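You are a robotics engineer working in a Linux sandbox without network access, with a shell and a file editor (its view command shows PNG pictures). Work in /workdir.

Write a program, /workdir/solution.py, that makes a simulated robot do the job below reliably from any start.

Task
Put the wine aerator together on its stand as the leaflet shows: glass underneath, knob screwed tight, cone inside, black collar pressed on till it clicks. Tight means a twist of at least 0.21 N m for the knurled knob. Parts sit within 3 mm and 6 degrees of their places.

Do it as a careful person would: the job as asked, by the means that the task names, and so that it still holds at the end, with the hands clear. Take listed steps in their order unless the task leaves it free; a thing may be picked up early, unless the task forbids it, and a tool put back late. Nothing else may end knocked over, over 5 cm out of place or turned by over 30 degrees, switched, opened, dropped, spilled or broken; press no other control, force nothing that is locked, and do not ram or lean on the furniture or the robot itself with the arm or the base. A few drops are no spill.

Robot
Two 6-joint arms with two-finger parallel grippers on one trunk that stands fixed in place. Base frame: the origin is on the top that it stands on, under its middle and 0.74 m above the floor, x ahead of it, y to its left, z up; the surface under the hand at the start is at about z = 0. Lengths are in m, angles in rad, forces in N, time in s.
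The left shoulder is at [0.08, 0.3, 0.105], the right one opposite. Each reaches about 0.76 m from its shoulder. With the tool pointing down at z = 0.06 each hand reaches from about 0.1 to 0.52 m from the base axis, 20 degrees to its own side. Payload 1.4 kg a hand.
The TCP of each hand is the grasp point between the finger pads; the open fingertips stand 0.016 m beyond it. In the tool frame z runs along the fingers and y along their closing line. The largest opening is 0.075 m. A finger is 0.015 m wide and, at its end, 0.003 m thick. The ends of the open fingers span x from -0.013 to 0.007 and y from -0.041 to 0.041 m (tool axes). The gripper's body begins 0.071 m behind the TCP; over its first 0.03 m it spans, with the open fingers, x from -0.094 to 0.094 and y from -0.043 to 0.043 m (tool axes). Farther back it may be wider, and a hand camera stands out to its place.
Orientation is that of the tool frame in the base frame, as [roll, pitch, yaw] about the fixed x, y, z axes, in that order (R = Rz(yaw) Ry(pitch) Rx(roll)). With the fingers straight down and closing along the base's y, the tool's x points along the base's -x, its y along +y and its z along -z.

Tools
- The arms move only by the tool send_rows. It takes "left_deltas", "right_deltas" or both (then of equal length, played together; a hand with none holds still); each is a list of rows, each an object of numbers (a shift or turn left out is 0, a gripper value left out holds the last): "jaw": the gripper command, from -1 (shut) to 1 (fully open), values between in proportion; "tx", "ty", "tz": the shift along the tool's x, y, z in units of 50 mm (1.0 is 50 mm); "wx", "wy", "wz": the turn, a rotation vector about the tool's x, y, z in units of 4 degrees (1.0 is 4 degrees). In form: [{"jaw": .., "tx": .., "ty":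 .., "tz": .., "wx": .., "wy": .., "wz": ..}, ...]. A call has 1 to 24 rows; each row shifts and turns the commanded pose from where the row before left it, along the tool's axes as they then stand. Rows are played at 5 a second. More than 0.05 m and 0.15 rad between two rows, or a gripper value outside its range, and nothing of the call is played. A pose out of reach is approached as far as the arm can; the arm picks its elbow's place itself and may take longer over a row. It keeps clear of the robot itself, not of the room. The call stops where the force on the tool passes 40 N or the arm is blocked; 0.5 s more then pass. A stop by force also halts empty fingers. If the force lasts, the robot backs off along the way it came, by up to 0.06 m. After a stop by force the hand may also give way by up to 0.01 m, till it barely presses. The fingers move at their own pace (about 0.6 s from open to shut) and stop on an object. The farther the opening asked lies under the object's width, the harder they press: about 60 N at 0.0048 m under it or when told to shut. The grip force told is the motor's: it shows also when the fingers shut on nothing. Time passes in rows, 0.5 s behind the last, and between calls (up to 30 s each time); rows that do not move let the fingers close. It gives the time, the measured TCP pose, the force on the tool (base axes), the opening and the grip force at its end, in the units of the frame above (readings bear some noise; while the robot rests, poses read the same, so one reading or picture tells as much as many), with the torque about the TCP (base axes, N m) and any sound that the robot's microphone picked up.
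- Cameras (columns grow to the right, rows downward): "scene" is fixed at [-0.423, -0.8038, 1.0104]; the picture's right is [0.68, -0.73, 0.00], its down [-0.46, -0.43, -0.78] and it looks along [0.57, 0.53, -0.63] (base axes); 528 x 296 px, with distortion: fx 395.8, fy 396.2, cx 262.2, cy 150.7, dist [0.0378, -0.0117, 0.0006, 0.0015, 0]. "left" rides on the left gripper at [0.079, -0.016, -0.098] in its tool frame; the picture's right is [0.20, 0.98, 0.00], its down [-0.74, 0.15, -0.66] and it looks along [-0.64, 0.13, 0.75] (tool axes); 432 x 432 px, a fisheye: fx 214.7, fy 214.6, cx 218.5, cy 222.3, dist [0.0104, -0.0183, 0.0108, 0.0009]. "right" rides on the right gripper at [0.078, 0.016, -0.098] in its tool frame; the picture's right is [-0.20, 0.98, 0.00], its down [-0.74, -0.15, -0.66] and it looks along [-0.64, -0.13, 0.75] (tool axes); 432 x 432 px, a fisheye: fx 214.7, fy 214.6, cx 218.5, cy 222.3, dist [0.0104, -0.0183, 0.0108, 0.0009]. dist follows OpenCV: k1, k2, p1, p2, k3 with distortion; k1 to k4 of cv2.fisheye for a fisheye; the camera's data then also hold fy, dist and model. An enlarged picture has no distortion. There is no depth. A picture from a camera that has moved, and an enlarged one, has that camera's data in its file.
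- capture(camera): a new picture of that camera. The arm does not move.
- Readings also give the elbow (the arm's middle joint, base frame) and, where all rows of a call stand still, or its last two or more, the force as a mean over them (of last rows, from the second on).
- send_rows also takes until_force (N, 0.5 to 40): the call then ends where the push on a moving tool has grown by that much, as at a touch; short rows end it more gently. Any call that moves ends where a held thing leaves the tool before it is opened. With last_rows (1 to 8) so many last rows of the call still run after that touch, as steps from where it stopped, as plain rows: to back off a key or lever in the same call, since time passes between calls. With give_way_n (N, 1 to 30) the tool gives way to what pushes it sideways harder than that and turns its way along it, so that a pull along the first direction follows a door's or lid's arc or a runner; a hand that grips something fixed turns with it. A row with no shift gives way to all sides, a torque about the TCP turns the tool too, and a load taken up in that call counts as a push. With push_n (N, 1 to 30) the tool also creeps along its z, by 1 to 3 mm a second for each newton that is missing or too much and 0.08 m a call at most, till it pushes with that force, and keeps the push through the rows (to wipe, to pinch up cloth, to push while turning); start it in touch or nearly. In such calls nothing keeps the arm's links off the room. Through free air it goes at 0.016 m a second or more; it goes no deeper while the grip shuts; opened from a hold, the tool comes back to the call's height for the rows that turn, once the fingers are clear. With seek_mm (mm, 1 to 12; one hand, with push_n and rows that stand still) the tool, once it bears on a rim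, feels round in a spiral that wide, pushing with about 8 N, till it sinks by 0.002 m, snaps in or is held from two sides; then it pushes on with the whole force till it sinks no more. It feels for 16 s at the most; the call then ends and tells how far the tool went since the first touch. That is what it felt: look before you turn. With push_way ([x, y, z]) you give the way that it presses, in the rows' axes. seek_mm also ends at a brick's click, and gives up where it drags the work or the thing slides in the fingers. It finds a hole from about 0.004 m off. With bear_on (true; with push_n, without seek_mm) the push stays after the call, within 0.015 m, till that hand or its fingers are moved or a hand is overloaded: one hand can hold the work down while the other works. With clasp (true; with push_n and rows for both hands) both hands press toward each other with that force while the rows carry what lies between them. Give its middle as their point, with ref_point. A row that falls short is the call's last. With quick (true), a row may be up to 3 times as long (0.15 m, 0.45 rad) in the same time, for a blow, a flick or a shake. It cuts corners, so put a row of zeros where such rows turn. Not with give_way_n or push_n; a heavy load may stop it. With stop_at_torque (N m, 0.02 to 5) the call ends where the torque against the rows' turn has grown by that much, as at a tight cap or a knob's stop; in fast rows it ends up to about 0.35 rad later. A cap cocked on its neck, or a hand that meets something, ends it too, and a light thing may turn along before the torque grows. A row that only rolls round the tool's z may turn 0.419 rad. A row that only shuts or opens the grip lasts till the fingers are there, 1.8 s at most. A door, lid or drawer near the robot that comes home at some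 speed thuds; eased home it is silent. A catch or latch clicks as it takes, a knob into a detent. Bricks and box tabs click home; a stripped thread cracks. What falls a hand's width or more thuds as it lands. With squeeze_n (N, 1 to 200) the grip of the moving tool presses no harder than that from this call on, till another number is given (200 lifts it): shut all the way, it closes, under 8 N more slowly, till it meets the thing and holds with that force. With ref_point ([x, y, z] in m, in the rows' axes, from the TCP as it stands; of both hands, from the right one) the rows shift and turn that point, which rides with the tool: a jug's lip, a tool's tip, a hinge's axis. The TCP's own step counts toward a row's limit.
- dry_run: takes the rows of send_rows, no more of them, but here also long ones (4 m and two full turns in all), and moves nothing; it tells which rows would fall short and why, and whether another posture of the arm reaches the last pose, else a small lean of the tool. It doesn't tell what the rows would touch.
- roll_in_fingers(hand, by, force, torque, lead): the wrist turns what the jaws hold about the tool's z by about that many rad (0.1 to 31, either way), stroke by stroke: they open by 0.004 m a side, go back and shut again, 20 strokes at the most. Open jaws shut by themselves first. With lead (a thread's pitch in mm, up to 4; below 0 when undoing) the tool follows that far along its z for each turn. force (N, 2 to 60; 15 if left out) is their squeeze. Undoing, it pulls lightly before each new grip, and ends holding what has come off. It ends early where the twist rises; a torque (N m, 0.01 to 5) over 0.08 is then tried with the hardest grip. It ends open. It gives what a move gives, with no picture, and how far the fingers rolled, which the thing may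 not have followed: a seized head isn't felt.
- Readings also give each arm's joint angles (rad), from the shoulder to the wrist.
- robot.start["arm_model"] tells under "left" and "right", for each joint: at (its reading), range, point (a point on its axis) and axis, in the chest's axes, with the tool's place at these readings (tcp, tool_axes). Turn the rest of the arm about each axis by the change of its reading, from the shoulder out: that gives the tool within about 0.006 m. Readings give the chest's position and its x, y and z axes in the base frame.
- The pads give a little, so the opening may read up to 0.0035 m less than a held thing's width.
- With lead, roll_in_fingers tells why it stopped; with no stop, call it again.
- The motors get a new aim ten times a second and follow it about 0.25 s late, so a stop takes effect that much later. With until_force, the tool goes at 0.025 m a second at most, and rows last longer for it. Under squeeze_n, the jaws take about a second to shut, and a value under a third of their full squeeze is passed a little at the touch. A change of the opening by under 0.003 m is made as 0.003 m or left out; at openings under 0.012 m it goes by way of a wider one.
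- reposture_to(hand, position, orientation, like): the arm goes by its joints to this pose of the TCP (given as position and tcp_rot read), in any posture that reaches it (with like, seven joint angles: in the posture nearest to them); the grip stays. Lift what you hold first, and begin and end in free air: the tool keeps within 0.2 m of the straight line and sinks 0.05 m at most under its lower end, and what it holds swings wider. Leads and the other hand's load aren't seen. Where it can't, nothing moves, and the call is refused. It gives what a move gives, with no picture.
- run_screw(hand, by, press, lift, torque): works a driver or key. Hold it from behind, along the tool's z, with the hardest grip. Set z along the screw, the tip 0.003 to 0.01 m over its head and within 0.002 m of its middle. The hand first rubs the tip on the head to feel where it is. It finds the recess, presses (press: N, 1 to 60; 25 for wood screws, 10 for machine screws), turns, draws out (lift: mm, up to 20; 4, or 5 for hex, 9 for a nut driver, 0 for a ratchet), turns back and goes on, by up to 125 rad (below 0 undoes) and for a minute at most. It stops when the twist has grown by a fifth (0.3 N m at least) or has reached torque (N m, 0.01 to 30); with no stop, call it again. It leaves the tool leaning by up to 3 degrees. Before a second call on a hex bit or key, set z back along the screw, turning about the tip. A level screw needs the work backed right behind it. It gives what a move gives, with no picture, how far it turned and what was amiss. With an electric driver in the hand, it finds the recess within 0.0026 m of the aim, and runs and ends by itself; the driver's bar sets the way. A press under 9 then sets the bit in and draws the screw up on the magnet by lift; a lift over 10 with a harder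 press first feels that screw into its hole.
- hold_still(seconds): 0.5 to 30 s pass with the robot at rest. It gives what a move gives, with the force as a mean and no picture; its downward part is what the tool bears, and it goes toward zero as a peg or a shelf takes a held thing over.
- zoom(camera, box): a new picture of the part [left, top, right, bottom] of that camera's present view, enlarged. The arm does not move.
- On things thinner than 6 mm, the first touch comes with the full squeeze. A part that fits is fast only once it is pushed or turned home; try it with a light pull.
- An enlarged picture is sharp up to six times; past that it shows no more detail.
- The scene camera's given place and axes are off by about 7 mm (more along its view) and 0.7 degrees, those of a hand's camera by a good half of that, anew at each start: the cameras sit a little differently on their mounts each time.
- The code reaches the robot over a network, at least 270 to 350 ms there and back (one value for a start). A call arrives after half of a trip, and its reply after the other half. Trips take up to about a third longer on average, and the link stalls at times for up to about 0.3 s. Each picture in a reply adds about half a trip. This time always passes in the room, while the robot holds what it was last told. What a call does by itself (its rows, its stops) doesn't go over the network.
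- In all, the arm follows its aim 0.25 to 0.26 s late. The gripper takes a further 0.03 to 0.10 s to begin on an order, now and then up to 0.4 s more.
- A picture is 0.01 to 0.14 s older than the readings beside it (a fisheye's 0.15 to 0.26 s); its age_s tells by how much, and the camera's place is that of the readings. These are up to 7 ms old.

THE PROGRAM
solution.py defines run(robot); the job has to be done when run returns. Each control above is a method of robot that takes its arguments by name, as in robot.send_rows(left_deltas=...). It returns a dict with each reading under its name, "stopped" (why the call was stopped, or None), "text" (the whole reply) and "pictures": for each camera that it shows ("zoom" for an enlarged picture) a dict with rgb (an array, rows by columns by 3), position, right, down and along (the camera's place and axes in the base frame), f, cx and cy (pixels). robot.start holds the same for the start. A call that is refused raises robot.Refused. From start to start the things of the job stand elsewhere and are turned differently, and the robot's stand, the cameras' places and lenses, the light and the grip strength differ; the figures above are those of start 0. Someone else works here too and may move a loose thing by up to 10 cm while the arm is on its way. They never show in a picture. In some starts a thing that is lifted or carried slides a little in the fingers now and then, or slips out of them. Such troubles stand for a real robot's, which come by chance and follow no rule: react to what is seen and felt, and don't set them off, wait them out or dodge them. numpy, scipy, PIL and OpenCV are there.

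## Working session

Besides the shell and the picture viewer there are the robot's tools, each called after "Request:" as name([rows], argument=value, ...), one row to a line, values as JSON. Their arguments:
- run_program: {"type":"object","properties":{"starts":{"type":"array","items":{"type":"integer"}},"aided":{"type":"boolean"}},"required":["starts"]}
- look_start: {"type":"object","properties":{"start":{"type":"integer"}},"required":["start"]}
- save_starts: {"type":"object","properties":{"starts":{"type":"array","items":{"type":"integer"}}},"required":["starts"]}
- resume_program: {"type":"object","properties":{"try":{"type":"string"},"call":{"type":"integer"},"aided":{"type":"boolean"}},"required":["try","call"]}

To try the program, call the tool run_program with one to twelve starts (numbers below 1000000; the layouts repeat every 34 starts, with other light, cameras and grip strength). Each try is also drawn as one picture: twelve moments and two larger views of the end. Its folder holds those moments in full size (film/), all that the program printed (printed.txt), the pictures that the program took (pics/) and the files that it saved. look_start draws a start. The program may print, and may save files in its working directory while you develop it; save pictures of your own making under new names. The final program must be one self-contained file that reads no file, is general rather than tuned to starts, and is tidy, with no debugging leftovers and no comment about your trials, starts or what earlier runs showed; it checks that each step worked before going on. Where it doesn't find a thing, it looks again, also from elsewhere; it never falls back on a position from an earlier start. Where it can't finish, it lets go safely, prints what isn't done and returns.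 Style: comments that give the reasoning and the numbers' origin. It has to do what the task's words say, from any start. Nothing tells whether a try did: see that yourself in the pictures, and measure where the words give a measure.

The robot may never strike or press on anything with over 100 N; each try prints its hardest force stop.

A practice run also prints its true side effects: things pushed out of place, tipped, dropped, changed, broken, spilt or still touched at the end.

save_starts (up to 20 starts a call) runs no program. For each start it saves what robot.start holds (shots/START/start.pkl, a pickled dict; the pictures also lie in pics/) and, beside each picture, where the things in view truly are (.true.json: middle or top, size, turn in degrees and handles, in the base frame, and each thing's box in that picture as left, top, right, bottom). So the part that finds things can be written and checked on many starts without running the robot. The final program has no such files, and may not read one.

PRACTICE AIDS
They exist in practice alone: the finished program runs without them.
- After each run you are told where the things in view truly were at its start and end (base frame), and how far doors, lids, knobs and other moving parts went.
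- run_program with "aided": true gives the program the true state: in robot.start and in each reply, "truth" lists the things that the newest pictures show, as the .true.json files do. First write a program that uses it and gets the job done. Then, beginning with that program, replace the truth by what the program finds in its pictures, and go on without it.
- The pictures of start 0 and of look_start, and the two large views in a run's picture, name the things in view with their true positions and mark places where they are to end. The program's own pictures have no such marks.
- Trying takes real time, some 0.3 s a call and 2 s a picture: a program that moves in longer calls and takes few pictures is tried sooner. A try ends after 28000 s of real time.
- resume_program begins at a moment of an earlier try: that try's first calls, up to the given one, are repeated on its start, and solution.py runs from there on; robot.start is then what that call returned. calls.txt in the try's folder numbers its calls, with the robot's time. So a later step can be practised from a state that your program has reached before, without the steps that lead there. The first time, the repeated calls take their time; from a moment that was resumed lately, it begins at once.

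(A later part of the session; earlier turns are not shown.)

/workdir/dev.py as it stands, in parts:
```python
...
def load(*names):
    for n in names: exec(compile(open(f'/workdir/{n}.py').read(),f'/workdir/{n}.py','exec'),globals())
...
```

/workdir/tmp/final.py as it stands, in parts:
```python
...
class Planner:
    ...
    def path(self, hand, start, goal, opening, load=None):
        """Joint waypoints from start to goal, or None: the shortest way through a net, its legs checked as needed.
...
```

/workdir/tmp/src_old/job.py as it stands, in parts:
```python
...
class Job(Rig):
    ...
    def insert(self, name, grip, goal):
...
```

Request:
run_program(starts=[125,126,127,129,130,131,132,133,134,135,136,137], aided=true)

```text
start 125: the program ran to its end; ended at 1798 s after 803 calls; force stops 0; side effects: none; picture: runs/045_start125/film.png
truly, at the start (base frame, m): slate base middle [0.348, -0.109, 0.03], turned -90.0 degrees; drip dish middle [0.407, 0.156, 0.009], turned -170.0 degrees; small tasting glass middle [0.383, -0.558, 0.037], turned 122.0 degrees; square column middle [0.288, 0.153, 0.01], turned 74.0 degrees; wooden arm middle [0.15, 0.159, 0.008], turned -69.0 degrees; aerator body middle [0.322, -0.353, 0.043], turned -19.0 degrees; spreader cone middle [0.255, -0.312, 0.023], turned 12.0 degrees; sediment sieve middle [0.534, -0.239, 0.012], turned -83.0 degrees; knurled knob middle [0.131, -0.025, 0.011], turned 108.0 degrees; pouring collar middle [0.113, -0.13, 0.022], turned -52.0 degrees; wine aerator leaflet middle [0.598, 0.067, 0.133], turned -84.0 degrees
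truly, at the end (base frame, m): slate base middle [0.348, -0.109, 0.03], turned -90.0 degrees; drip dish middle [0.348, -0.148, 0.029], turned 122.0 degrees; small tasting glass middle [0.347, -0.147, 0.061], turned 178.0 degrees; square column middle [0.348, -0.059, 0.1], turned -90.0 degrees; wooden arm middle [0.348, -0.109, 0.158], turned -90.0 degrees; aerator body middle [0.347, -0.15, 0.159], turned -31.0 degrees; sediment sieve middle [0.347, -0.15, 0.237], turned -62.0 degrees; knurled knob middle [0.348, -0.06, 0.178], turned 125.0 degrees; pouring collar middle [0.347, -0.15, 0.216], turned -22.0 degrees
Not seen in place at the end: body.
803 1791s cpu 138 DONE 9 []

start 126: the program ran to its end; ended at 1641 s after 700 calls; force stops 0; side effects: none; picture: runs/045_start126/film.png
truly, at the start (base frame, m): slate base middle [0.386, 0.097, 0.03], turned 176.0 degrees; drip dish middle [0.3, 0.403, 0.009], turned 167.0 degrees; small tasting glass middle [0.234, -0.144, 0.037], turned -173.0 degrees; square column middle [0.143, 0.225, 0.01], turned 88.0 degrees; wooden arm middle [0.179, -0.003, 0.008], turned -57.0 degrees; aerator body middle [0.258, -0.279, 0.043], turned 37.0 degrees; spreader cone middle [0.347, -0.178, 0.023], turned 77.0 degrees; sediment sieve middle [0.27, -0.443, 0.012], turned 110.0 degrees; knurled knob middle [0.222, 0.158, 0.011], turned 62.0 degrees; pouring collar middle [0.387, -0.073, 0.022], turned -65.0 degrees; wine aerator leaflet middle [0.634, 0.313, 0.133], turned -81.0 degrees
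truly, at the end (base frame, m): slate base middle [0.386, 0.098, 0.03], turned 177.0 degrees; drip dish middle [0.346, 0.101, 0.029], turned 124.0 degrees; small tasting glass middle [0.346, 0.101, 0.061], turned -142.0 degrees; square column middle [0.436, 0.095, 0.1], turned -3.0 degrees; wooden arm middle [0.386, 0.098, 0.158], turned 176.0 degrees; aerator body middle [0.345, 0.101, 0.159], turned 99.0 degrees; sediment sieve middle [0.344, 0.1, 0.237], turned -101.0 degrees; knurled knob middle [0.435, 0.095, 0.178], turned 25.0 degrees; pouring collar middle [0.345, 0.1, 0.216], turned -52.0 degrees
Trouble: a pose is out of the left arm's reach.
All steps are done.
700 1633s cpu 110 DONE 9 []

start 127: the program ran to its end; ended at 1560 s after 632 calls; force stops 0; side effects: none; picture: runs/045_start127/film.png
truly, at the start (base frame, m): slate base middle [0.347, 0.026, 0.03], turned -88.0 degrees; drip dish middle [0.3, 0.428, 0.009], turned 164.0 degrees; small tasting glass middle [0.418, 0.307, 0.037], turned -82.0 degrees; square column middle [0.484, 0.171, 0.01], turned 63.0 degrees; wooden arm middle [0.55, 0.39, 0.008], turned 46.0 degrees; aerator body middle [0.006, -0.137, 0.043], turned -164.0 degrees; spreader cone middle [0.206, 0.14, 0.023], turned -61.0 degrees; sediment sieve middle [0.188, -0.138, 0.012], turned -62.0 degrees; knurled knob middle [0.488, -0.045, 0.011], turned 20.0 degrees; pouring collar middle [0.299, 0.273, 0.022], turned 92.0 degrees; wine aerator leaflet middle [0.802, 0.192, 0.133], turned -138.0 degrees
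truly, at the end (base frame, m): slate base middle [0.347, 0.026, 0.03], turned -88.0 degrees; drip dish middle [0.348, -0.013, 0.029], turned 126.0 degrees; small tasting glass middle [0.348, -0.013, 0.061], turned -136.0 degrees; square column middle [0.345, 0.076, 0.1], turned 2.0 degrees; wooden arm middle [0.347, 0.026, 0.158], turned -88.0 degrees; aerator body middle [0.348, -0.014, 0.159], turned -79.0 degrees; sediment sieve middle [0.348, -0.015, 0.237], turned -43.0 degrees; knurled knob middle [0.345, 0.075, 0.178], turned 24.0 degrees; pouring collar middle [0.348, -0.015, 0.216], turned 66.0 degrees
All steps are done.
632 1551s cpu 102 DONE 9 []

start 129: the program ran to its end; ended at 1768 s after 787 calls; force stops 0; side effects: none; picture: runs/045_start129/film.png
truly, at the start (base frame, m): slate base middle [0.308, 0.001, 0.03], turned 52.0 degrees; drip dish middle [0.416, 0.262, 0.009], turned -53.0 degrees; small tasting glass middle [0.447, -0.255, 0.037], turned 16.0 degrees; square column middle [0.258, 0.233, 0.01], turned 87.0 degrees; wooden arm middle [0.326, 0.249, 0.008], turned -93.0 degrees; aerator body middle [0.124, -0.085, 0.043], turned 115.0 degrees; spreader cone middle [0.443, -0.179, 0.023], turned -122.0 degrees; sediment sieve middle [0.234, -0.374, 0.012], turned -33.0 degrees; knurled knob middle [0.156, 0.211, 0.011], turned 92.0 degrees; pouring collar middle [0.231, -0.197, 0.022], turned 49.0 degrees; wine aerator leaflet middle [0.632, 0.214, 0.133], turned -99.0 degrees
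truly, at the end (base frame, m): slate base middle [0.308, 0.001, 0.03], turned 52.0 degrees; drip dish middle [0.333, 0.032, 0.029], turned -91.0 degrees; small tasting glass middle [0.335, 0.033, 0.061], turned 53.0 degrees; square column middle [0.277, -0.038, 0.1], turned -38.0 degrees; wooden arm middle [0.308, 0.0, 0.158], turned 51.0 degrees; aerator body middle [0.334, 0.032, 0.159], turned 156.0 degrees; sediment sieve middle [0.335, 0.033, 0.237], turned 118.0 degrees; knurled knob middle [0.278, -0.038, 0.178], turned 15.0 degrees; pouring collar middle [0.335, 0.032, 0.216], turned 79.0 degrees
Trouble: the collar is not where it was.
All steps are done.
787 1758s cpu 125 DONE 9 ['glass 2.3mm 0deg']

start 130: the program ran to its end; ended at 2838 s after 2618 calls; force stops 0; side effects: none; picture: runs/045_start130/film.png
truly, at the start (base frame, m): slate base middle [0.362, 0.028, 0.03], turned -68.0 degrees; drip dish middle [0.19, 0.147, 0.009], turned -47.0 degrees; small tasting glass middle [0.18, -0.438, 0.037], turned 60.0 degrees; square column middle [0.314, 0.246, 0.01], turned 71.0 degrees; wooden arm middle [0.421, 0.303, 0.008], turned 72.0 degrees; aerator body middle [0.393, -0.257, 0.043], turned 165.0 degrees; spreader cone middle [0.489, -0.156, 0.023], turned 64.0 degrees; sediment sieve middle [0.205, -0.312, 0.012], turned -83.0 degrees; knurled knob middle [0.176, -0.039, 0.011], turned 99.0 degrees; pouring collar middle [0.249, -0.217, 0.022], turned -96.0 degrees; wine aerator leaflet middle [0.622, 0.249, 0.133], turned -93.0 degrees
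truly, at the end (base frame, m): slate base middle [0.362, 0.028, 0.03], turned -68.0 degrees; drip dish middle [0.377, -0.009, 0.029], turned -49.0 degrees; small tasting glass middle [0.377, -0.009, 0.061], turned -166.0 degrees; square column middle [0.344, 0.075, 0.1], turned -68.0 degrees; wooden arm middle [0.362, 0.029, 0.158], turned -69.0 degrees; aerator body middle [0.309, -0.199, 0.021], turned 174.0 degrees; spreader cone middle [0.526, -0.036, 0.012], turned 171.0 degrees; sediment sieve middle [0.205, -0.312, 0.012], turned -83.0 degrees; knurled knob middle [0.344, 0.075, 0.177], turned 125.0 degrees; pouring collar middle [0.247, -0.217, 0.022], turned -96.0 degrees
Trouble: the body is not where it was.
Trouble: the right arm stopped: stopped in row 13 (right hand): the held thing left the tool; the commanded pose is now the measur
Trouble: no way is found to bring the body to its place.
Trouble: no way is found to bring the body to its place.
Not done: body, cone, collar, sieve.
2618 2832s cpu 292 DONE 5 ['body 244.5mm 81deg', 'cone 274.7mm 107deg', 'collar 85.5mm 0deg', 'sieve 108.6mm 0deg']

start 131: the program ran to its end; ended at 1904 s after 811 calls; force stops 0; side effects: none; picture: runs/045_start131/film.png
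truly, at the start (base frame, m): slate base middle [0.225, 0.139, 0.03], turned 35.0 degrees; drip dish middle [0.121, 0.455, 0.009], turned -94.0 degrees; small tasting glass middle [0.433, 0.234, 0.037], turned 152.0 degrees; square column middle [0.235, 0.412, 0.01], turned 94.0 degrees; wooden arm middle [0.39, 0.426, 0.008], turned 9.0 degrees; aerator body middle [0.437, -0.117, 0.043], turned 58.0 degrees; spreader cone middle [0.12, -0.1, 0.023], turned -19.0 degrees; sediment sieve middle [0.383, 0.094, 0.012], turned -168.0 degrees; knurled knob middle [0.506, 0.128, 0.011], turned 167.0 degrees; pouring collar middle [0.267, -0.056, 0.022], turned 45.0 degrees; wine aerator leaflet middle [0.616, 0.518, 0.133], turned -95.0 degrees
truly, at the end (base frame, m): slate base middle [0.225, 0.139, 0.03], turned 35.0 degrees; drip dish middle [0.259, 0.162, 0.029], turned -154.0 degrees; small tasting glass middle [0.26, 0.162, 0.061], turned -174.0 degrees; square column middle [0.185, 0.111, 0.1], turned 125.0 degrees; wooden arm middle [0.226, 0.138, 0.158], turned 34.0 degrees; aerator body middle [0.26, 0.161, 0.159], turned 97.0 degrees; sediment sieve middle [0.261, 0.161, 0.237], turned -152.0 degrees; knurled knob middle [0.185, 0.111, 0.177], turned 91.0 degrees; pouring collar middle [0.261, 0.162, 0.216], turned 97.0 degrees
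Trouble: the column is not where it was.
All steps are done.
811 1897s cpu 129 DONE 9 ['body 2.4mm 1deg']

start 132: the program ran to its end; ended at 1557 s after 623 calls; force stops 0; side effects: none; picture: runs/045_start132/film.png
truly, at the start (base frame, m): slate base middle [0.228, -0.128, 0.03], turned -83.0 degrees; drip dish middle [0.307, 0.102, 0.009], turned -83.0 degrees; small tasting glass middle [0.436, -0.063, 0.037], turned 14.0 degrees; square column middle [0.216, 0.083, 0.01], turned 77.0 degrees; wooden arm middle [0.416, 0.277, 0.008], turned -175.0 degrees; aerator body middle [0.357, -0.132, 0.043], turned 68.0 degrees; spreader cone middle [0.439, -0.241, 0.023], turned 27.0 degrees; sediment sieve middle [0.353, -0.423, 0.012], turned 15.0 degrees; knurled knob middle [0.464, 0.167, 0.011], turned -131.0 degrees; pouring collar middle [0.347, -0.027, 0.022], turned -152.0 degrees; wine aerator leaflet middle [0.64, 0.071, 0.133], turned -94.0 degrees
truly, at the end (base frame, m): slate base middle [0.228, -0.128, 0.03], turned -83.0 degrees; drip dish middle [0.232, -0.168, 0.029], turned -104.0 degrees; small tasting glass middle [0.233, -0.169, 0.061], turned -4.0 degrees; square column middle [0.223, -0.078, 0.1], turned -83.0 degrees; wooden arm middle [0.228, -0.128, 0.158], turned -84.0 degrees; aerator body middle [0.233, -0.168, 0.159], turned 64.0 degrees; sediment sieve middle [0.233, -0.169, 0.237], turned 67.0 degrees; knurled knob middle [0.223, -0.079, 0.178], turned 164.0 degrees; pouring collar middle [0.233, -0.169, 0.216], turned -166.0 degrees; wine aerator leaflet middle [0.64, 0.071, 0.133], turned -94.0 degrees
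Not seen in place at the end: body.
623 1550s cpu  99 DONE 9 []

start 133: the program ran to its end; ended at 1958 s after 868 calls; force stops 0; side effects: none; picture: runs/045_start133/film.png
truly, at the start (base frame, m): slate base middle [0.173, -0.007, 0.03], turned 171.0 degrees; drip dish middle [0.338, 0.227, 0.009], turned -31.0 degrees; small tasting glass middle [0.253, -0.337, 0.037], turned 9.0 degrees; square column middle [0.197, 0.164, 0.01], turned 87.0 degrees; wooden arm middle [0.428, -0.12, 0.008], turned -177.0 degrees; aerator body middle [0.199, -0.16, 0.043], turned 169.0 degrees; spreader cone middle [0.324, -0.063, 0.023], turned 173.0 degrees; sediment sieve middle [0.303, -0.248, 0.012], turned 82.0 degrees; knurled knob middle [0.002, 0.114, 0.011], turned -151.0 degrees; pouring collar middle [0.362, 0.059, 0.022], turned -8.0 degrees; wine aerator leaflet middle [0.571, 0.274, 0.133], turned -90.0 degrees
truly, at the end (base frame, m): slate base middle [0.173, -0.006, 0.03], turned 171.0 degrees; drip dish middle [0.134, -0.001, 0.029], turned -96.0 degrees; small tasting glass middle [0.134, 0.0, 0.061], turned 56.0 degrees; square column middle [0.222, -0.014, 0.1], turned -99.0 degrees; wooden arm middle [0.173, -0.006, 0.158], turned 170.0 degrees; aerator body middle [0.133, 0.001, 0.159], turned 65.0 degrees; sediment sieve middle [0.133, 0.001, 0.237], turned 75.0 degrees; knurled knob middle [0.221, -0.014, 0.178], turned -38.0 degrees; pouring collar middle [0.132, 0.001, 0.216], turned -52.0 degrees; wine aerator leaflet middle [0.571, 0.274, 0.133], turned -90.0 degrees
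Trouble: the left arm stopped: stopped in row 8 (left hand): the held thing left the tool; the commanded pose is now the measured 
Trouble: the collar has shifted in the fingers.
Trouble: the left arm stopped: stopped in row 10 (left hand): the held thing left the tool; the commanded pose is now the measured
All steps are done.
868 1950s cpu 146 DONE 9 []

start 134: the program ran to its end; ended at 1599 s after 653 calls; force stops 0; side effects: none; picture: runs/045_start134/film.png
truly, at the start (base frame, m): slate base middle [0.292, 0.071, 0.03], turned 10.0 degrees; drip dish middle [0.114, 0.123, 0.009], turned -108.0 degrees; small tasting glass middle [0.41, -0.284, 0.037], turned -2.0 degrees; square column middle [0.294, 0.277, 0.01], turned 96.0 degrees; wooden arm middle [0.304, 0.518, 0.008], turned 26.0 degrees; aerator body middle [0.323, -0.131, 0.043], turned 89.0 degrees; spreader cone middle [0.173, -0.036, 0.023], turned -91.0 degrees; sediment sieve middle [0.412, -0.142, 0.012], turned -162.0 degrees; knurled knob middle [0.457, 0.149, 0.011], turned -134.0 degrees; pouring collar middle [0.22, -0.286, 0.022], turned -92.0 degrees; wine aerator leaflet middle [0.632, 0.374, 0.133], turned -86.0 degrees
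truly, at the end (base frame, m): slate base middle [0.292, 0.071, 0.03], turned 10.0 degrees; drip dish middle [0.332, 0.078, 0.029], turned -97.0 degrees; small tasting glass middle [0.332, 0.079, 0.061], turned 46.0 degrees; square column middle [0.243, 0.063, 0.1], turned 100.0 degrees; wooden arm middle [0.292, 0.071, 0.158], turned 9.0 degrees; aerator body middle [0.332, 0.077, 0.159], turned 101.0 degrees; sediment sieve middle [0.333, 0.077, 0.237], turned -154.0 degrees; knurled knob middle [0.244, 0.063, 0.178], turned 180.0 degrees; pouring collar middle [0.333, 0.077, 0.216], turned -60.0 degrees
All steps are done.
653 1592s cpu 101 DONE 9 []

start 135: the program ran to its end; ended at 1789 s after 798 calls; force stops 0; side effects: none; picture: runs/045_start135/film.png
truly, at the start (base frame, m): slate base middle [0.265, 0.113, 0.03], turned -12.0 degrees; drip dish middle [0.086, 0.146, 0.009], turned 107.0 degrees; small tasting glass middle [0.18, -0.176, 0.037], turned -104.0 degrees; square column middle [0.254, 0.297, 0.01], turned 93.0 degrees; wooden arm middle [0.325, 0.349, 0.008], turned -77.0 degrees; aerator body middle [0.292, -0.389, 0.043], turned 156.0 degrees; spreader cone middle [0.38, -0.02, 0.023], turned -109.0 degrees; sediment sieve middle [0.333, -0.128, 0.012], turned 13.0 degrees; knurled knob middle [0.414, 0.044, 0.011], turned 46.0 degrees; pouring collar middle [0.186, -0.06, 0.022], turned 139.0 degrees; wine aerator leaflet middle [0.589, 0.351, 0.133], turned -102.0 degrees
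truly, at the end (base frame, m): slate base middle [0.265, 0.113, 0.03], turned -12.0 degrees; drip dish middle [0.305, 0.104, 0.029], turned 117.0 degrees; small tasting glass middle [0.306, 0.105, 0.061], turned -66.0 degrees; square column middle [0.217, 0.124, 0.1], turned -12.0 degrees; wooden arm middle [0.265, 0.113, 0.158], turned -13.0 degrees; aerator body middle [0.305, 0.104, 0.159], turned -66.0 degrees; sediment sieve middle [0.306, 0.103, 0.237], turned 41.0 degrees; knurled knob middle [0.218, 0.123, 0.178], turned 62.0 degrees; pouring collar middle [0.306, 0.103, 0.216], turned 172.0 degrees
All steps are done.
798 1782s cpu 122 DONE 9 ['knob 2.2mm 1deg']

start 136: the program ran to its end; ended at 1633 s after 675 calls; force stops 0; side effects: none; picture: runs/045_start136/film.png
truly, at the start (base frame, m): slate base middle [0.355, 0.024, 0.03], turned -62.0 degrees; drip dish middle [0.272, 0.314, 0.009], turned 172.0 degrees; small tasting glass middle [0.368, -0.24, 0.037], turned -19.0 degrees; square column middle [0.171, 0.145, 0.01], turned 90.0 degrees; wooden arm middle [0.175, -0.076, 0.008], turned -15.0 degrees; aerator body middle [0.202, -0.16, 0.043], turned -178.0 degrees; spreader cone middle [0.561, -0.203, 0.023], turned 127.0 degrees; sediment sieve middle [0.348, -0.128, 0.012], turned 177.0 degrees; knurled knob middle [0.112, 0.18, 0.011], turned -41.0 degrees; pouring collar middle [0.414, -0.45, 0.022], turned -85.0 degrees; wine aerator leaflet middle [0.573, 0.307, 0.133], turned -91.0 degrees
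truly, at the end (base frame, m): slate base middle [0.354, 0.024, 0.03], turned -63.0 degrees; drip dish middle [0.372, -0.012, 0.029], turned 109.0 degrees; small tasting glass middle [0.372, -0.011, 0.061], turned 8.0 degrees; square column middle [0.331, 0.068, 0.1], turned -63.0 degrees; wooden arm middle [0.354, 0.024, 0.158], turned -63.0 degrees; aerator body middle [0.373, -0.012, 0.159], turned -151.0 degrees; sediment sieve middle [0.372, -0.013, 0.237], turned 178.0 degrees; knurled knob middle [0.332, 0.067, 0.178], turned -172.0 degrees; pouring collar middle [0.373, -0.013, 0.216], turned -26.0 degrees
Trouble: the right arm comes too near the robot itself.
All steps are done.
675 1626s cpu 101 DONE 9 []

start 137: the program ran to its end; ended at 888 s after 652 calls; force stops 0; side effects: none; picture: runs/045_start137/film.png
truly, at the start (base frame, m): slate base middle [0.216, -0.221, 0.03], turned 55.0 degrees; drip dish middle [0.092, -0.086, 0.009], turned 3.0 degrees; small tasting glass middle [0.666, -0.433, 0.037], turned 134.0 degrees; square column middle [0.142, -0.001, 0.01], turned 144.0 degrees; wooden arm middle [0.215, 0.064, 0.008], turned -59.0 degrees; aerator body middle [0.472, -0.173, 0.043], turned 5.0 degrees; spreader cone middle [0.369, -0.143, 0.023], turned 68.0 degrees; sediment sieve middle [0.553, -0.228, 0.012], turned 155.0 degrees; knurled knob middle [0.323, -0.088, 0.011], turned -133.0 degrees; pouring collar middle [0.491, -0.018, 0.022], turned 166.0 degrees; wine aerator leaflet middle [0.388, 0.286, 0.133], turned -45.0 degrees
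truly, at the end (base frame, m): slate base middle [0.216, -0.221, 0.03], turned 55.0 degrees; drip dish middle [0.239, -0.189, 0.029], turned 21.0 degrees; small tasting glass middle [0.666, -0.433, 0.037], turned 134.0 degrees; square column middle [0.142, -0.001, 0.01], turned 144.0 degrees; wooden arm middle [0.215, 0.064, 0.008], turned -59.0 degrees; aerator body middle [0.472, -0.173, 0.043], turned 5.0 degrees; spreader cone middle [0.369, -0.143, 0.023], turned 68.0 degrees; sediment sieve middle [0.373, 0.024, 0.012], turned -159.0 degrees; knurled knob middle [0.323, -0.088, 0.011], turned -133.0 degrees; pouring collar middle [0.491, -0.018, 0.022], turned 166.0 degrees; wine aerator leaflet middle [0.388, 0.286, 0.133], turned -45.0 degrees
Trouble: the glass is not where it was.
Trouble: the fingers shut to 0 mm on the glass.
Trouble: the fingers shut to 0 mm on the glass.
Trouble: the fingers shut to 0 mm on the glass.
Not done: glass, column, arm, knob, body, cone, collar, sieve.
652  886s cpu 149 DONE 1 ['glass 492.4mm 0deg', 'column 279.6mm 90deg', 'arm 322.7mm 0deg', 'knob 276.1mm 0deg', 'body 260.9mm 0de
```

```bash
cd /workdir; grep -v "^      fit" runs/045_start137/log.txt | cut -c1-170 | awk 'NR>0' | grep -v "sighted\|scan" | head -70; python - <<'E'
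import sys; sys.path.insert(0,'/workdir')
import json,glob
for s in (1,35):
    for f in glob.glob(f'/workdir/shots/{s}/pics/*scene*.true.json'):
        d=json.load(open(f)); d=d if isinstance(d,list) else d.get('things',d)
        print(s,[(t['name'],t.get('centre',t.get('middle'))) for t in d if 'glass' in t['name']])
E
```

```text
141  100s cpu  31 FOUND base None [-3. -5.  1.] tilt 0/0
141  100s cpu  31 FOUND dish None [-2. -4. -0.] tilt 0/0
141  100s cpu  31 FOUND glass None [-621.  346.   -0.] tilt 0/0
141  100s cpu  31 FOUND column None [-2. -4.  0.] tilt 90/90
141  100s cpu  31 FOUND arm None [-1. -4.  0.] tilt 0/0
141  100s cpu  31 FOUND knob None [-2. -4.  0.] tilt 0/0
141  100s cpu  31 FOUND body None [-3. -4.  0.] tilt 0/0
141  100s cpu  31 FOUND cone None [-2. -4. -1.] tilt 0/0
141  100s cpu  31 FOUND collar None [-3. -4. -0.] tilt 0/0
141  100s cpu  31 FOUND sieve None [-3. -3. -0.] tilt 0/0
141  100s cpu  31 FOUND leaflet None [ 22. -20.  -0.] tilt 0/0
141  100s cpu  37 rescue sieve
167  197s cpu  43 plan dish 1.9 right False
187  246s cpu  46 line up dish [ 0.  -0.2 -0.9] [-0.4 -0.2  0. ]
189  252s cpu  47 down dish 0.0 0 [ 0.1 -0.4  0.2] [ 0.1  0.  -0. ]
193  262s cpu  47 seated? dish [-0.2 -0.4 -0.2] [-0.2  0.   0. ]
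193  262s cpu  47 seated? dish [-0.2 -0.4 -0.2] [-0.2  0.   0. ]
193  262s cpu  48 plan glass 3.2 right False
Trouble: the glass is not where it was.
480  479s cpu  93 FOUND glass None [-790.  -76.  -12.] tilt 88/0
480  479s cpu  93 plan glass 6.0 right False
Trouble: the fingers shut to 0 mm on the glass.
504  565s cpu 106 plan glass 7.0 right False
Trouble: the fingers shut to 0 mm on the glass.
520  597s cpu 109 plan glass 7.9 right False
Trouble: the fingers shut to 0 mm on the glass.
536  629s cpu 113 plan glass 8.9 right False
Trouble: the fingers shut to 0 mm on the glass.
552  662s cpu 118 plan glass 9.8 right True
Trouble: the fingers shut to 0 mm on the glass.
568  696s cpu 123 plan glass 10.3 right True
Trouble: the fingers shut to 0 mm on the glass.
587  736s cpu 130 plan glass 11.0 right True
Trouble: the fingers shut to 0 mm on the glass.
601  768s cpu 134 plan glass 11.5 right True
Trouble: the fingers shut to 0 mm on the glass.
616  801s cpu 139 plan glass 12.0 right True
Trouble: the fingers shut to 0 mm on the glass.
630  833s cpu 144 plan glass 12.5 right True
Trouble: the fingers shut to 0 mm on the glass.
Not done: glass, column, arm, knob, body, cone, collar, sieve.
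652  886s cpu 149 DONE 1 ['glass 492.4mm 0deg', 'column 279.6mm 90deg', 'arm 322.7mm 0deg', 'knob 276.1mm 0deg', 'body 260.9mm 0deg', 'cone 119.9mm 0deg', 'collar 174.6mm
1 [('small tasting glass', [0.666, -0.433, 0.037])]
35 [('small tasting glass', [0.666, -0.433, 0.037])]
```

```bash
cd /workdir && grep -n "plan body" runs/045_start130/log.txt | head -3; grep -v "^      fit" runs/045_start130/log.txt | cut -c1-200 | grep -v "sighted\|scan\|stroke\|step" | sed -n '/seated? knob/,$p' | head -50
```

```text
419:542 1182s cpu  81 plan body 0.8 right False
432:557 1206s cpu  84 plan body 1.1 right False
327  584s cpu  62 seated? knob [-0.  -0.1 -0.5] [ 0.  -0.2 -0. ]
327  584s cpu  62 seated? knob [-0.  -0.1 -0.5] [ 0.  -0.2 -0. ]
542 1182s cpu  81 plan body 0.8 right False
   MOVED 547 body [0.393, -0.257, 0.043] -> [0.4, -0.319, 0.043] 165.0 162.0 tilt 0
Trouble: the body is not where it was.
557 1206s cpu  83 FOUND body None [ 4.  9. -0.] tilt 0/0
557 1206s cpu  84 plan body 1.1 right False
   MOVED 570 cone [0.489, -0.156, 0.023] -> [0.558, -0.06, 0.012] 64.0 107.0 tilt 107
   TEXT 570 heard: thud | stopped in row 13 (right hand): the held thing left the tool; the commanded pose is now the measured one
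Trouble: the right arm stopped: stopped in row 13 (right hand): the held thing left the tool; the commanded pose is now the measured one.
   MOVED 571 cone [0.558, -0.06, 0.012] -> [0.515, -0.037, 0.012] 107.0 -122.0 tilt 107
   MOVED 572 body [0.348, -0.212, 0.022] -> [0.309, -0.199, 0.021] 159.0 174.0 tilt 81
   MOVED 572 cone [0.515, -0.037, 0.012] -> [0.487, -0.089, 0.012] -122.0 22.0 tilt 107
   MOVED 573 cone [0.487, -0.089, 0.012] -> [0.534, -0.111, 0.012] 22.0 -168.0 tilt 107
   MOVED 574 cone [0.534, -0.111, 0.012] -> [0.561, -0.081, 0.012] -168.0 60.0 tilt 107
   MOVED 575 cone [0.561, -0.081, 0.012] -> [0.554, -0.052, 0.012] 60.0 -63.0 tilt 107
   MOVED 576 cone [0.554, -0.052, 0.012] -> [0.535, -0.038, 0.012] -63.0 172.0 tilt 107
   MOVED 577 cone [0.535, -0.038, 0.012] -> [0.526, -0.036, 0.012] 172.0 171.0 tilt 107
577 1244s cpu  86 FOUND body None [1. 7. 1.] tilt 80/81
Trouble: no way is found to bring the body to its place.
882 1468s cpu 115 FOUND body None [1. 7. 1.] tilt 80/81
Trouble: no way is found to bring the body to its place.
1096 1626s cpu 137 FOUND body None [1. 7. 1.] tilt 80/81
Trouble: no way is found to bring the body to its place.
1305 1792s cpu 160 FOUND body None [1. 7. 1.] tilt 81/81
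Trouble: no way is found to bring the body to its place.
1535 1963s cpu 183 FOUND body None [6. 6. 1.] tilt 81/81
Trouble: no way is found to bring the body to its place.
1740 2129s cpu 203 FOUND body None [2. 7. 1.] tilt 81/81
Trouble: no way is found to bring the body to its place.
1955 2288s cpu 224 FOUND body None [2. 8. 1.] tilt 81/81
Trouble: no way is found to bring the body to its place.
2166 2455s cpu 247 FOUND body None [2. 7. 1.] tilt 81/81
Trouble: no way is found to bring the body to its place.
2397 2628s cpu 270 FOUND body None [7. 7. 1.] tilt 81/81
Trouble: no way is found to bring the body to its place.
2604 2797s cpu 291 FOUND body None [2. 8. 1.] tilt 81/81
Not done: body, cone, collar, sieve.
2618 2832s cpu 292 DONE 5 ['body 244.5mm 81deg', 'cone 274.7mm 107deg', 'collar 85.5mm 0deg', 'sieve 108.6mm 0deg']
```

```bash
cd /workdir && grep "scan\|sighted.*glass\|Trouble" runs/045_start137/log.txt | cut -c1-190 | head -70; grep "glass q" runs/045_start137/log.txt | tail -62 | head -16 | cut -c1-130; cat fv.py
```

```text
  2    0s cpu   1 scan scene ['base', 'dish', 'glass', 'column', 'arm', 'knob', 'body', 'cone', 'collar', 'sieve', 'leaflet']
 39    0s cpu  11 sighted scene glass [ 0.401 -0.035] [(0.08, 'glass')]
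 40    0s cpu  11 sighted scene glass [ 0.667 -0.022] [(0.02, 'glass')]
 41    0s cpu  12 sighted scene glass [ 0.258 -0.099] [(0.05, 'glass')]
 41    0s cpu  12 scan left ['glass', 'column', 'arm']
 48    0s cpu  12 sighted left glass [ 0.822 -0.171] [(0.04, 'glass')]
 49    0s cpu  13 sighted left glass [0.531 0.004] [(0.04, 'glass')]
 50    0s cpu  13 sighted left glass [ 0.582 -0.041] [(0.05, 'glass')]
 50    0s cpu  13 scan right ['glass', 'column', 'arm']
 61    0s cpu  15 sighted right glass [ 0.57  -0.637] [(0.03, 'glass')]
 62    0s cpu  15 sighted right glass [ 0.602 -0.676] [(0.03, 'glass')]
 63    0s cpu  16 sighted right glass [ 0.537 -0.592] [(0.02, 'glass')]
 65   54s cpu  16 scan scene ['glass', 'column', 'arm']
 93   54s cpu  23 sighted scene glass [ 0.466 -0.229] [(0.04, 'glass')]
 94   54s cpu  24 sighted scene glass [ 0.187 -0.041] [(0.03, 'glass')]
 95   54s cpu  24 sighted scene glass [0.129 0.089] [(0.04, 'glass')]
 95   54s cpu  24 scan left ['glass', 'column']
112   54s cpu  28 sighted left glass [ 0.641 -0.417] [(0.16, 'glass')]
113   54s cpu  28 sighted left glass [ 0.09  -0.041] [(0.05, 'glass')]
114   54s cpu  28 sighted left glass [ 0.485 -0.274] [(0.04, 'glass')]
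117  100s cpu  29 scan scene ['glass']
139  100s cpu  30 sighted scene glass [ 0.459 -0.223] [(0.04, 'glass')]
140  100s cpu  30 sighted scene glass [ 0.032 -0.08 ] [(0.26, 'glass')]
141  100s cpu  31 sighted scene glass [0.129 0.095] [(0.04, 'glass')]
Trouble: the glass is not where it was.
200  275s cpu  49 scan scene ['glass']
206  275s cpu  50 sighted scene glass [0.122 0.095] [(0.04, 'glass')]
207  275s cpu  50 sighted scene glass [-0.014 -0.216] [(0.04, 'glass')]
208  275s cpu  50 sighted scene glass [ 0.064 -0.177] [(0.04, 'glass')]
208  275s cpu  50 scan left ['glass']
212  275s cpu  51 sighted left glass [ 0.09  -0.073] [(0.03, 'glass')]
213  275s cpu  51 sighted left glass [ 0.019 -0.125] [(0.03, 'glass')]
214  275s cpu  52 sighted left glass [-0.007 -0.164] [(0.03, 'glass')]
214  275s cpu  52 scan right ['glass']
221  275s cpu  53 sighted right glass [ 0.051 -0.093] [(0.05, 'glass')]
222  275s cpu  53 sighted right glass [0.129 0.076] [(0.05, 'glass')]
223  275s cpu  53 sighted right glass [-0.085 -0.073] [(0.01, 'glass')]
227  308s cpu  54 scan scene ['glass']
240  308s cpu  55 sighted scene glass [ 0.245 -0.093] [(0.06, 'glass')]
241  308s cpu  55 sighted scene glass [0.122 0.095] [(0.05, 'glass')]
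242  308s cpu  55 sighted scene glass [0.148 0.251] [(0.03, 'glass')]
242  308s cpu  55 scan right ['glass']
251  308s cpu  56 sighted right glass [ 0.407 -0.048] [(0.05, 'glass')]
252  308s cpu  57 sighted right glass [ 0.317 -0.015] [(0.06, 'glass')]
253  308s cpu  57 sighted right glass [ 0.485 -0.073] [(0.02, 'glass')]
255  333s cpu  58 scan scene ['glass']
276  333s cpu  59 sighted scene glass [0.122 0.095] [(0.04, 'glass')]
277  333s cpu  59 sighted scene glass [ 0.245 -0.086] [(0.06, 'glass')]
278  333s cpu  60 sighted scene glass [ 0.006 -0.663] [(0.08, 'glass')]
278  333s cpu  60 scan left ['glass']
289  333s cpu  61 sighted left glass [ 0.427 -0.054] [(0.03, 'glass')]
290  333s cpu  61 sighted left glass [ 0.667 -0.391] [(0.04, 'glass')]
291  333s cpu  61 sighted left glass [ 0.498 -0.151] [(0.0, 'glass')]
292  359s cpu  62 scan scene ['glass']
314  359s cpu  63 sighted scene glass [0.122 0.095] [(0.04, 'glass')]
315  359s cpu  64 sighted scene glass [ 0.245 -0.086] [(0.06, 'glass')]
316  359s cpu  64 sighted scene glass [-0.014 -0.216] [(0.05, 'glass')]
316  359s cpu  64 scan left ['glass']
331  359s cpu  65 sighted left glass [ 0.641 -0.365] [(0.03, 'glass')]
332  359s cpu  65 sighted left glass [ 0.304 -0.449] [(0.03, 'glass')]
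333  359s cpu  66 sighted left glass [ 0.401 -0.035] [(0.01, 'glass')]
335  389s cpu  66 scan scene ['glass']
357  389s cpu  68 sighted scene glass [0.122 0.095] [(0.04, 'glass')]
358  389s cpu  68 sighted scene glass [ 0.258 -0.676] [(0.05, 'glass')]
359  389s cpu  68 sighted scene glass [-0.014 -0.216] [(0.05, 'glass')]
359  389s cpu  68 scan right ['glass']
370  389s cpu  69 sighted right glass [ 0.414 -0.002] [(0.06, 'glass')]
371  389s cpu  70 sighted right glass [ 0.284 -0.048] [(0.04, 'glass')]
372  389s cpu  70 sighted right glass [ 0.369 -0.08 ] [(0.09, 'glass')]
373  416s cpu  70 scan scene ['glass']
      fit285@576 right glass q=0.04 m=3.9 n=401 move [-1.9  9.  -6.   1.2 -0.3 -0.3] vs truth [-792.  -68.  -18.]
      fit286@576 right glass q=0.05 m=2.9 n=401 move [ 0.5 10.6 -4.9  0.7 -0.4  1. ] vs truth [-790.  -66.  -17.]
      fit287@577 scene glass q=0.69 m=0.0 n=121 move [-0.   0.  -0.   0.1 -0.1  0. ] vs truth [-789.  -77.  -13.]
      fit288@579 right glass q=0.09 m=27.4 n=376 move [-25.    5.   18.7  -1.3   3.   -2. ] vs truth [-814.  -73.    5.]
      fit289@579 right glass q=0.12 m=15.3 n=376 move [-24.9   4.6  18.8  -2.1   2.3  -1.5] vs truth [-814.  -73.    5.]
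      fit290@580 right glass q=0.12 m=27.7 n=376 move [-24.9   5.   18.9  -1.3   3.1  -1.9] vs truth [-814.  -73.    5.]
      fit291@580 right glass q=0.12 m=15.8 n=376 move [-24.8   4.8  19.   -2.2   2.4  -1.7] vs truth [-814.  -73.    5.]
      fit292@582 right glass q=0.02 m=0.1 n=530 move [-0.1 -0.1  0.2 -0.   0.   0.1] vs truth [-793.  -74.  -12.]
      fit293@582 right glass q=0.08 m=8.7 n=530 move [-23.2  -4.9  -0.4   0.   -0.    0.1] vs truth [-816.  -79.  -12.]
      fit294@583 right glass q=0.02 m=3.0 n=530 move [-0.8  1.7 -0.5  0.1 -0.  -0.4] vs truth [-793.  -72.  -12.]
      fit295@583 right glass q=0.09 m=8.3 n=530 move [-22.7  -4.5  -0.4   0.1  -0.1   0.1] vs truth [-816.  -78.  -12.]
      fit296@584 scene glass q=0.59 m=0.0 n=80 move [ 0.1 -0.1 -0.1  0.1 -0.1 -0. ] vs truth [-791.  -75.  -15.]
      fit297@590 right glass q=0.13 m=3.1 n=436 move [-0.1  4.  -1.6  0.2  0.  -0.9] vs truth [-793.  -70.  -14.]
      fit298@590 right glass q=0.13 m=1.8 n=436 move [ 0.1  3.9 -1.  -0.1  0.2 -0.8] vs truth [-792.  -70.  -13.]
      fit299@592 right glass q=0.03 m=2.2 n=500 move [-1.5 -0.5  1.8 -0.2  0.2  0.3] vs truth [-794.  -73.  -11.]
      fit300@592 right glass q=0.08 m=13.8 n=500 move [26.4 11.9 -1.6 -0.1  0.1 -0.2] vs truth [-766.  -61.  -14.]
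"""fv.py run idx... : overlays of recorded fits (green = fit, magenta = prior)"""
from dev import *
import glob
def fits(run): return pickle.load(open(f'runs/{run}/fits.pkl','rb'))
def view_of(run,f):
    v=View.__new__(View); v.__dict__.update(f['view'])
    p=pic_files(run).get(f['call']) if v.model!='fisheye' or pic_files(run).get(f['call'],'').endswith(v.camera+'.png') else None
    v.rgb=cv2.imread(p or f'runs/{run}/pics/000_{v.camera}.png')[:,:,::-1].copy(); return v
@functools.cache
def pic_files(run):
    calls=[int(l.split()[0]) for l in open(f'runs/{run}/calls.txt') if l.split()[-1] in ('zoom','capture')]
    files=sorted((p for p in glob.glob(f'runs/{run}/pics/*.png') if '/000_' not in p),key=lambda p:int(p.split('/')[-1].split('_')[0]))
    return dict(zip(calls[::-1],files[::-1]))
def screens_of(f):
    o=[(SHAPES[k],T,-.0003) for k,T in f['things'].items() if k!=f['name']]
    return o+[(gripper(round(op*1000)),T,.0006) for T,op,q in f['hands'].values()]
if __name__=='__main__':
    ims=[];lab=[];run=None;plain=False;cols=4;size=400
    for a in sys.argv[1:]:
        if '_start' in a: run=a; F=fits(run); continue
        if a[0]=='c': cols=int(a[1:]); size=1560//cols; continue
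        plain=a[0]=='p'; f=F[int(a.lstrip('p'))]; v=view_of(run,f); s=SHAPES[f['name']]
        ims.append(overlay(v,[] if plain else [(s,f['T'])]+([(s,f['T0'])] if f['q']<.18 or f['m']>15 else []),2,.6,screens_of(f))); lab.append('%s %s %s q%.2f'%(run[4:],a,f['name'],f['q']))
    sheet(ims,'tmp/a.png',cols,size,labels=lab)
```

View /workdir/runs/045_start137/film.png

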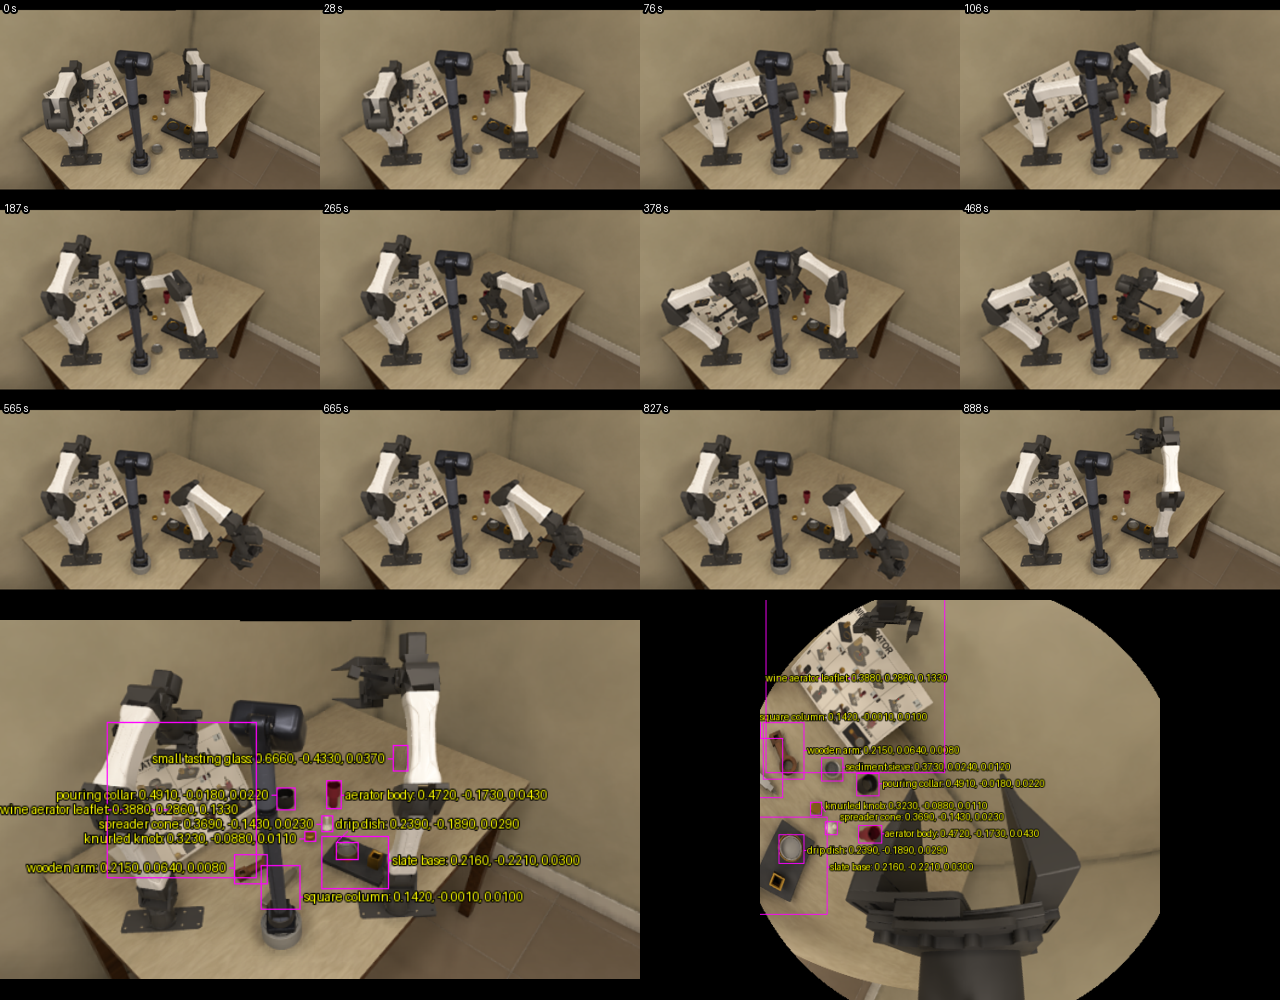

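```bash
cd /workdir && export OMP_NUM_THREADS=1 OPENBLAS_NUM_THREADS=1; grep -B3 "^140 \|^112 " runs/045_start137/log.txt | cut -c1-150; grep "sighted.*glass" runs/045_start137/log.txt | tail -22 | cut -c1-120; grep -B6 "^480.*FOUND" runs/045_start137/log.txt | cut -c1-140; ls runs/045_start137/*.png | head -40 | tr '\n' ' '
```

```text
      fit58@111 left column q=0.46 m=1.2 n=230 move [-8.3  7.9  1.4 -0.3  0.2 -0.8] vs truth [-2. -4.  1.]
111   54s cpu  27 sighted left column [ 0.19  -0.041] [(0.2, 'column'), (0.48, 'column'), (0.49, 'column')]
      fit59@112 left glass q=0.26 m=2.5 n=115 move [ 22.3 -22.4   0.1  -0.2   0.3  -0. ] vs truth [-3. -6.  0.]
112   54s cpu  28 sighted left glass [ 0.641 -0.417] [(0.16, 'glass')]
--
      fit62@139 scene glass q=0.07 m=1.4 n=148 move [ 5.1  8.   1.1  0.1 -0.   0. ] vs truth [-202.  218.    1.]
139  100s cpu  30 sighted scene glass [ 0.459 -0.223] [(0.04, 'glass')]
      fit63@140 scene glass q=0.27 m=2.8 n=195 move [13.7 -7.6 -0.8  0.   0.1 -0. ] vs truth [-621.  345.   -1.]
140  100s cpu  30 sighted scene glass [ 0.032 -0.08 ] [(0.26, 'glass')]
333  359s cpu  66 sighted left glass [ 0.401 -0.035] [(0.01, 'glass')]
357  389s cpu  68 sighted scene glass [0.122 0.095] [(0.04, 'glass')]
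358  389s cpu  68 sighted scene glass [ 0.258 -0.676] [(0.05, 'glass')]
359  389s cpu  68 sighted scene glass [-0.014 -0.216] [(0.05, 'glass')]
370  389s cpu  69 sighted right glass [ 0.414 -0.002] [(0.06, 'glass')]
371  389s cpu  70 sighted right glass [ 0.284 -0.048] [(0.04, 'glass')]
372  389s cpu  70 sighted right glass [ 0.369 -0.08 ] [(0.09, 'glass')]
395  416s cpu  72 sighted scene glass [0.122 0.095] [(0.04, 'glass')]
396  416s cpu  72 sighted scene glass [ 0.096 -0.573] [(0.04, 'glass')]
397  416s cpu  72 sighted scene glass [0.161 0.251] [(0.04, 'glass')]
411  416s cpu  74 sighted left glass [ 0.064 -0.151] [(0.03, 'glass')]
412  416s cpu  74 sighted left glass [0.466 0.037] [(0.04, 'glass')]
413  416s cpu  74 sighted left glass [ 0.433 -0.06 ] [(0.02, 'glass')]
436  444s cpu  80 sighted scene glass [ 0.57  -0.065] [(0.0, 'glass')]
437  444s cpu  81 sighted scene glass [ 0.699 -0.065] [(0.01, 'glass')]
438  444s cpu  81 sighted scene glass [ 0.634 -0.065] [(0.04, 'glass')]
453  444s cpu  85 sighted left glass [ 0.425 -0.11 ] [(0.04, 'glass')]
454  444s cpu  85 sighted left glass [ 0.217 -0.357] [(0.03, 'glass')]
455  444s cpu  85 sighted left glass [ 0.256 -0.461] [(0.02, 'glass')]
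478  479s cpu  92 sighted scene glass [-0.072 -0.722] [(0.11, 'glass'), (0.1, 'glass'), (0.04, 'glass')]
479  479s cpu  93 sighted scene glass [ 0.219 -0.078] [(0.01, 'glass')]
480  479s cpu  93 sighted scene glass [-0.15  -0.534] [(0.2, 'glass'), (0.11, 'glass'), (0.1, 'glass')]
      fit194@479 scene glass q=0.01 m=0.0 n=106 move [ 0.8 -0.2  0.1 -0.  -0.   0.2] vs truth [-444.  392.  -14.]
479  479s cpu  93 sighted scene glass [ 0.219 -0.078] [(0.01, 'glass')]
      fit195@480 scene glass q=0.38 m=0.9 n=214 move [-0.1 -1.4 -0.6  0.5 -0.5 -0.7] vs truth [-789.  -77.  -14.]
      fit196@480 scene glass q=0.20 m=0.1 n=214 move [ 1.1 -1.9 -0.2  0.1 -0.1  0.9] vs truth [-788.  -78.  -14.]
      fit197@480 scene glass q=0.17 m=5.5 n=214 move [ -1.8 -17.8   0.5   0.4  -0.4  -0. ] vs truth [-791.  -94.   -1.]
480  479s cpu  93 sighted scene glass [-0.15  -0.534] [(0.2, 'glass'), (0.11, 'glass'), (0.1, 'glass')]
480  479s cpu  93 FOUND glass None [-790.  -76.  -12.] tilt 88/0
runs/045_start137/film.png runs/045_start137/pano_109_left.png runs/045_start137/pano_138_scene.png runs/045_start137/pano_205_scene.png runs/045_start137/pano_211_left.png runs/045_start137/pano_220_right.png runs/045_start137/pano_239_scene.png runs/045_start137/pano_23_scene.png runs/045_start137/pano_250_right.png runs/045_start137/pano_275_scene.png runs/045_start137/pano_288_left.png runs/045_start137/pano_313_scene.png runs/045_start137/pano_330_left.png runs/045_start137/pano_356_scene.png runs/045_start137/pano_369_right.png runs/045_start137/pano_394_scene.png runs/045_start137/pano_410_left.png runs/045_start137/pano_435_scene.png runs/045_start137/pano_452_left.png runs/045_start137/pano_477_scene.png runs/045_start137/pano_47_left.png runs/045_start137/pano_58_right.png runs/045_start137/pano_86_scene.png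 
```

```bash
cd /workdir && export OMP_NUM_THREADS=1 OPENBLAS_NUM_THREADS=1; ulimit -v 2500000; python fv.py c4 045_start137 p59 59 p63 63 p195 195 p287 287
```

```text
(no output)
```

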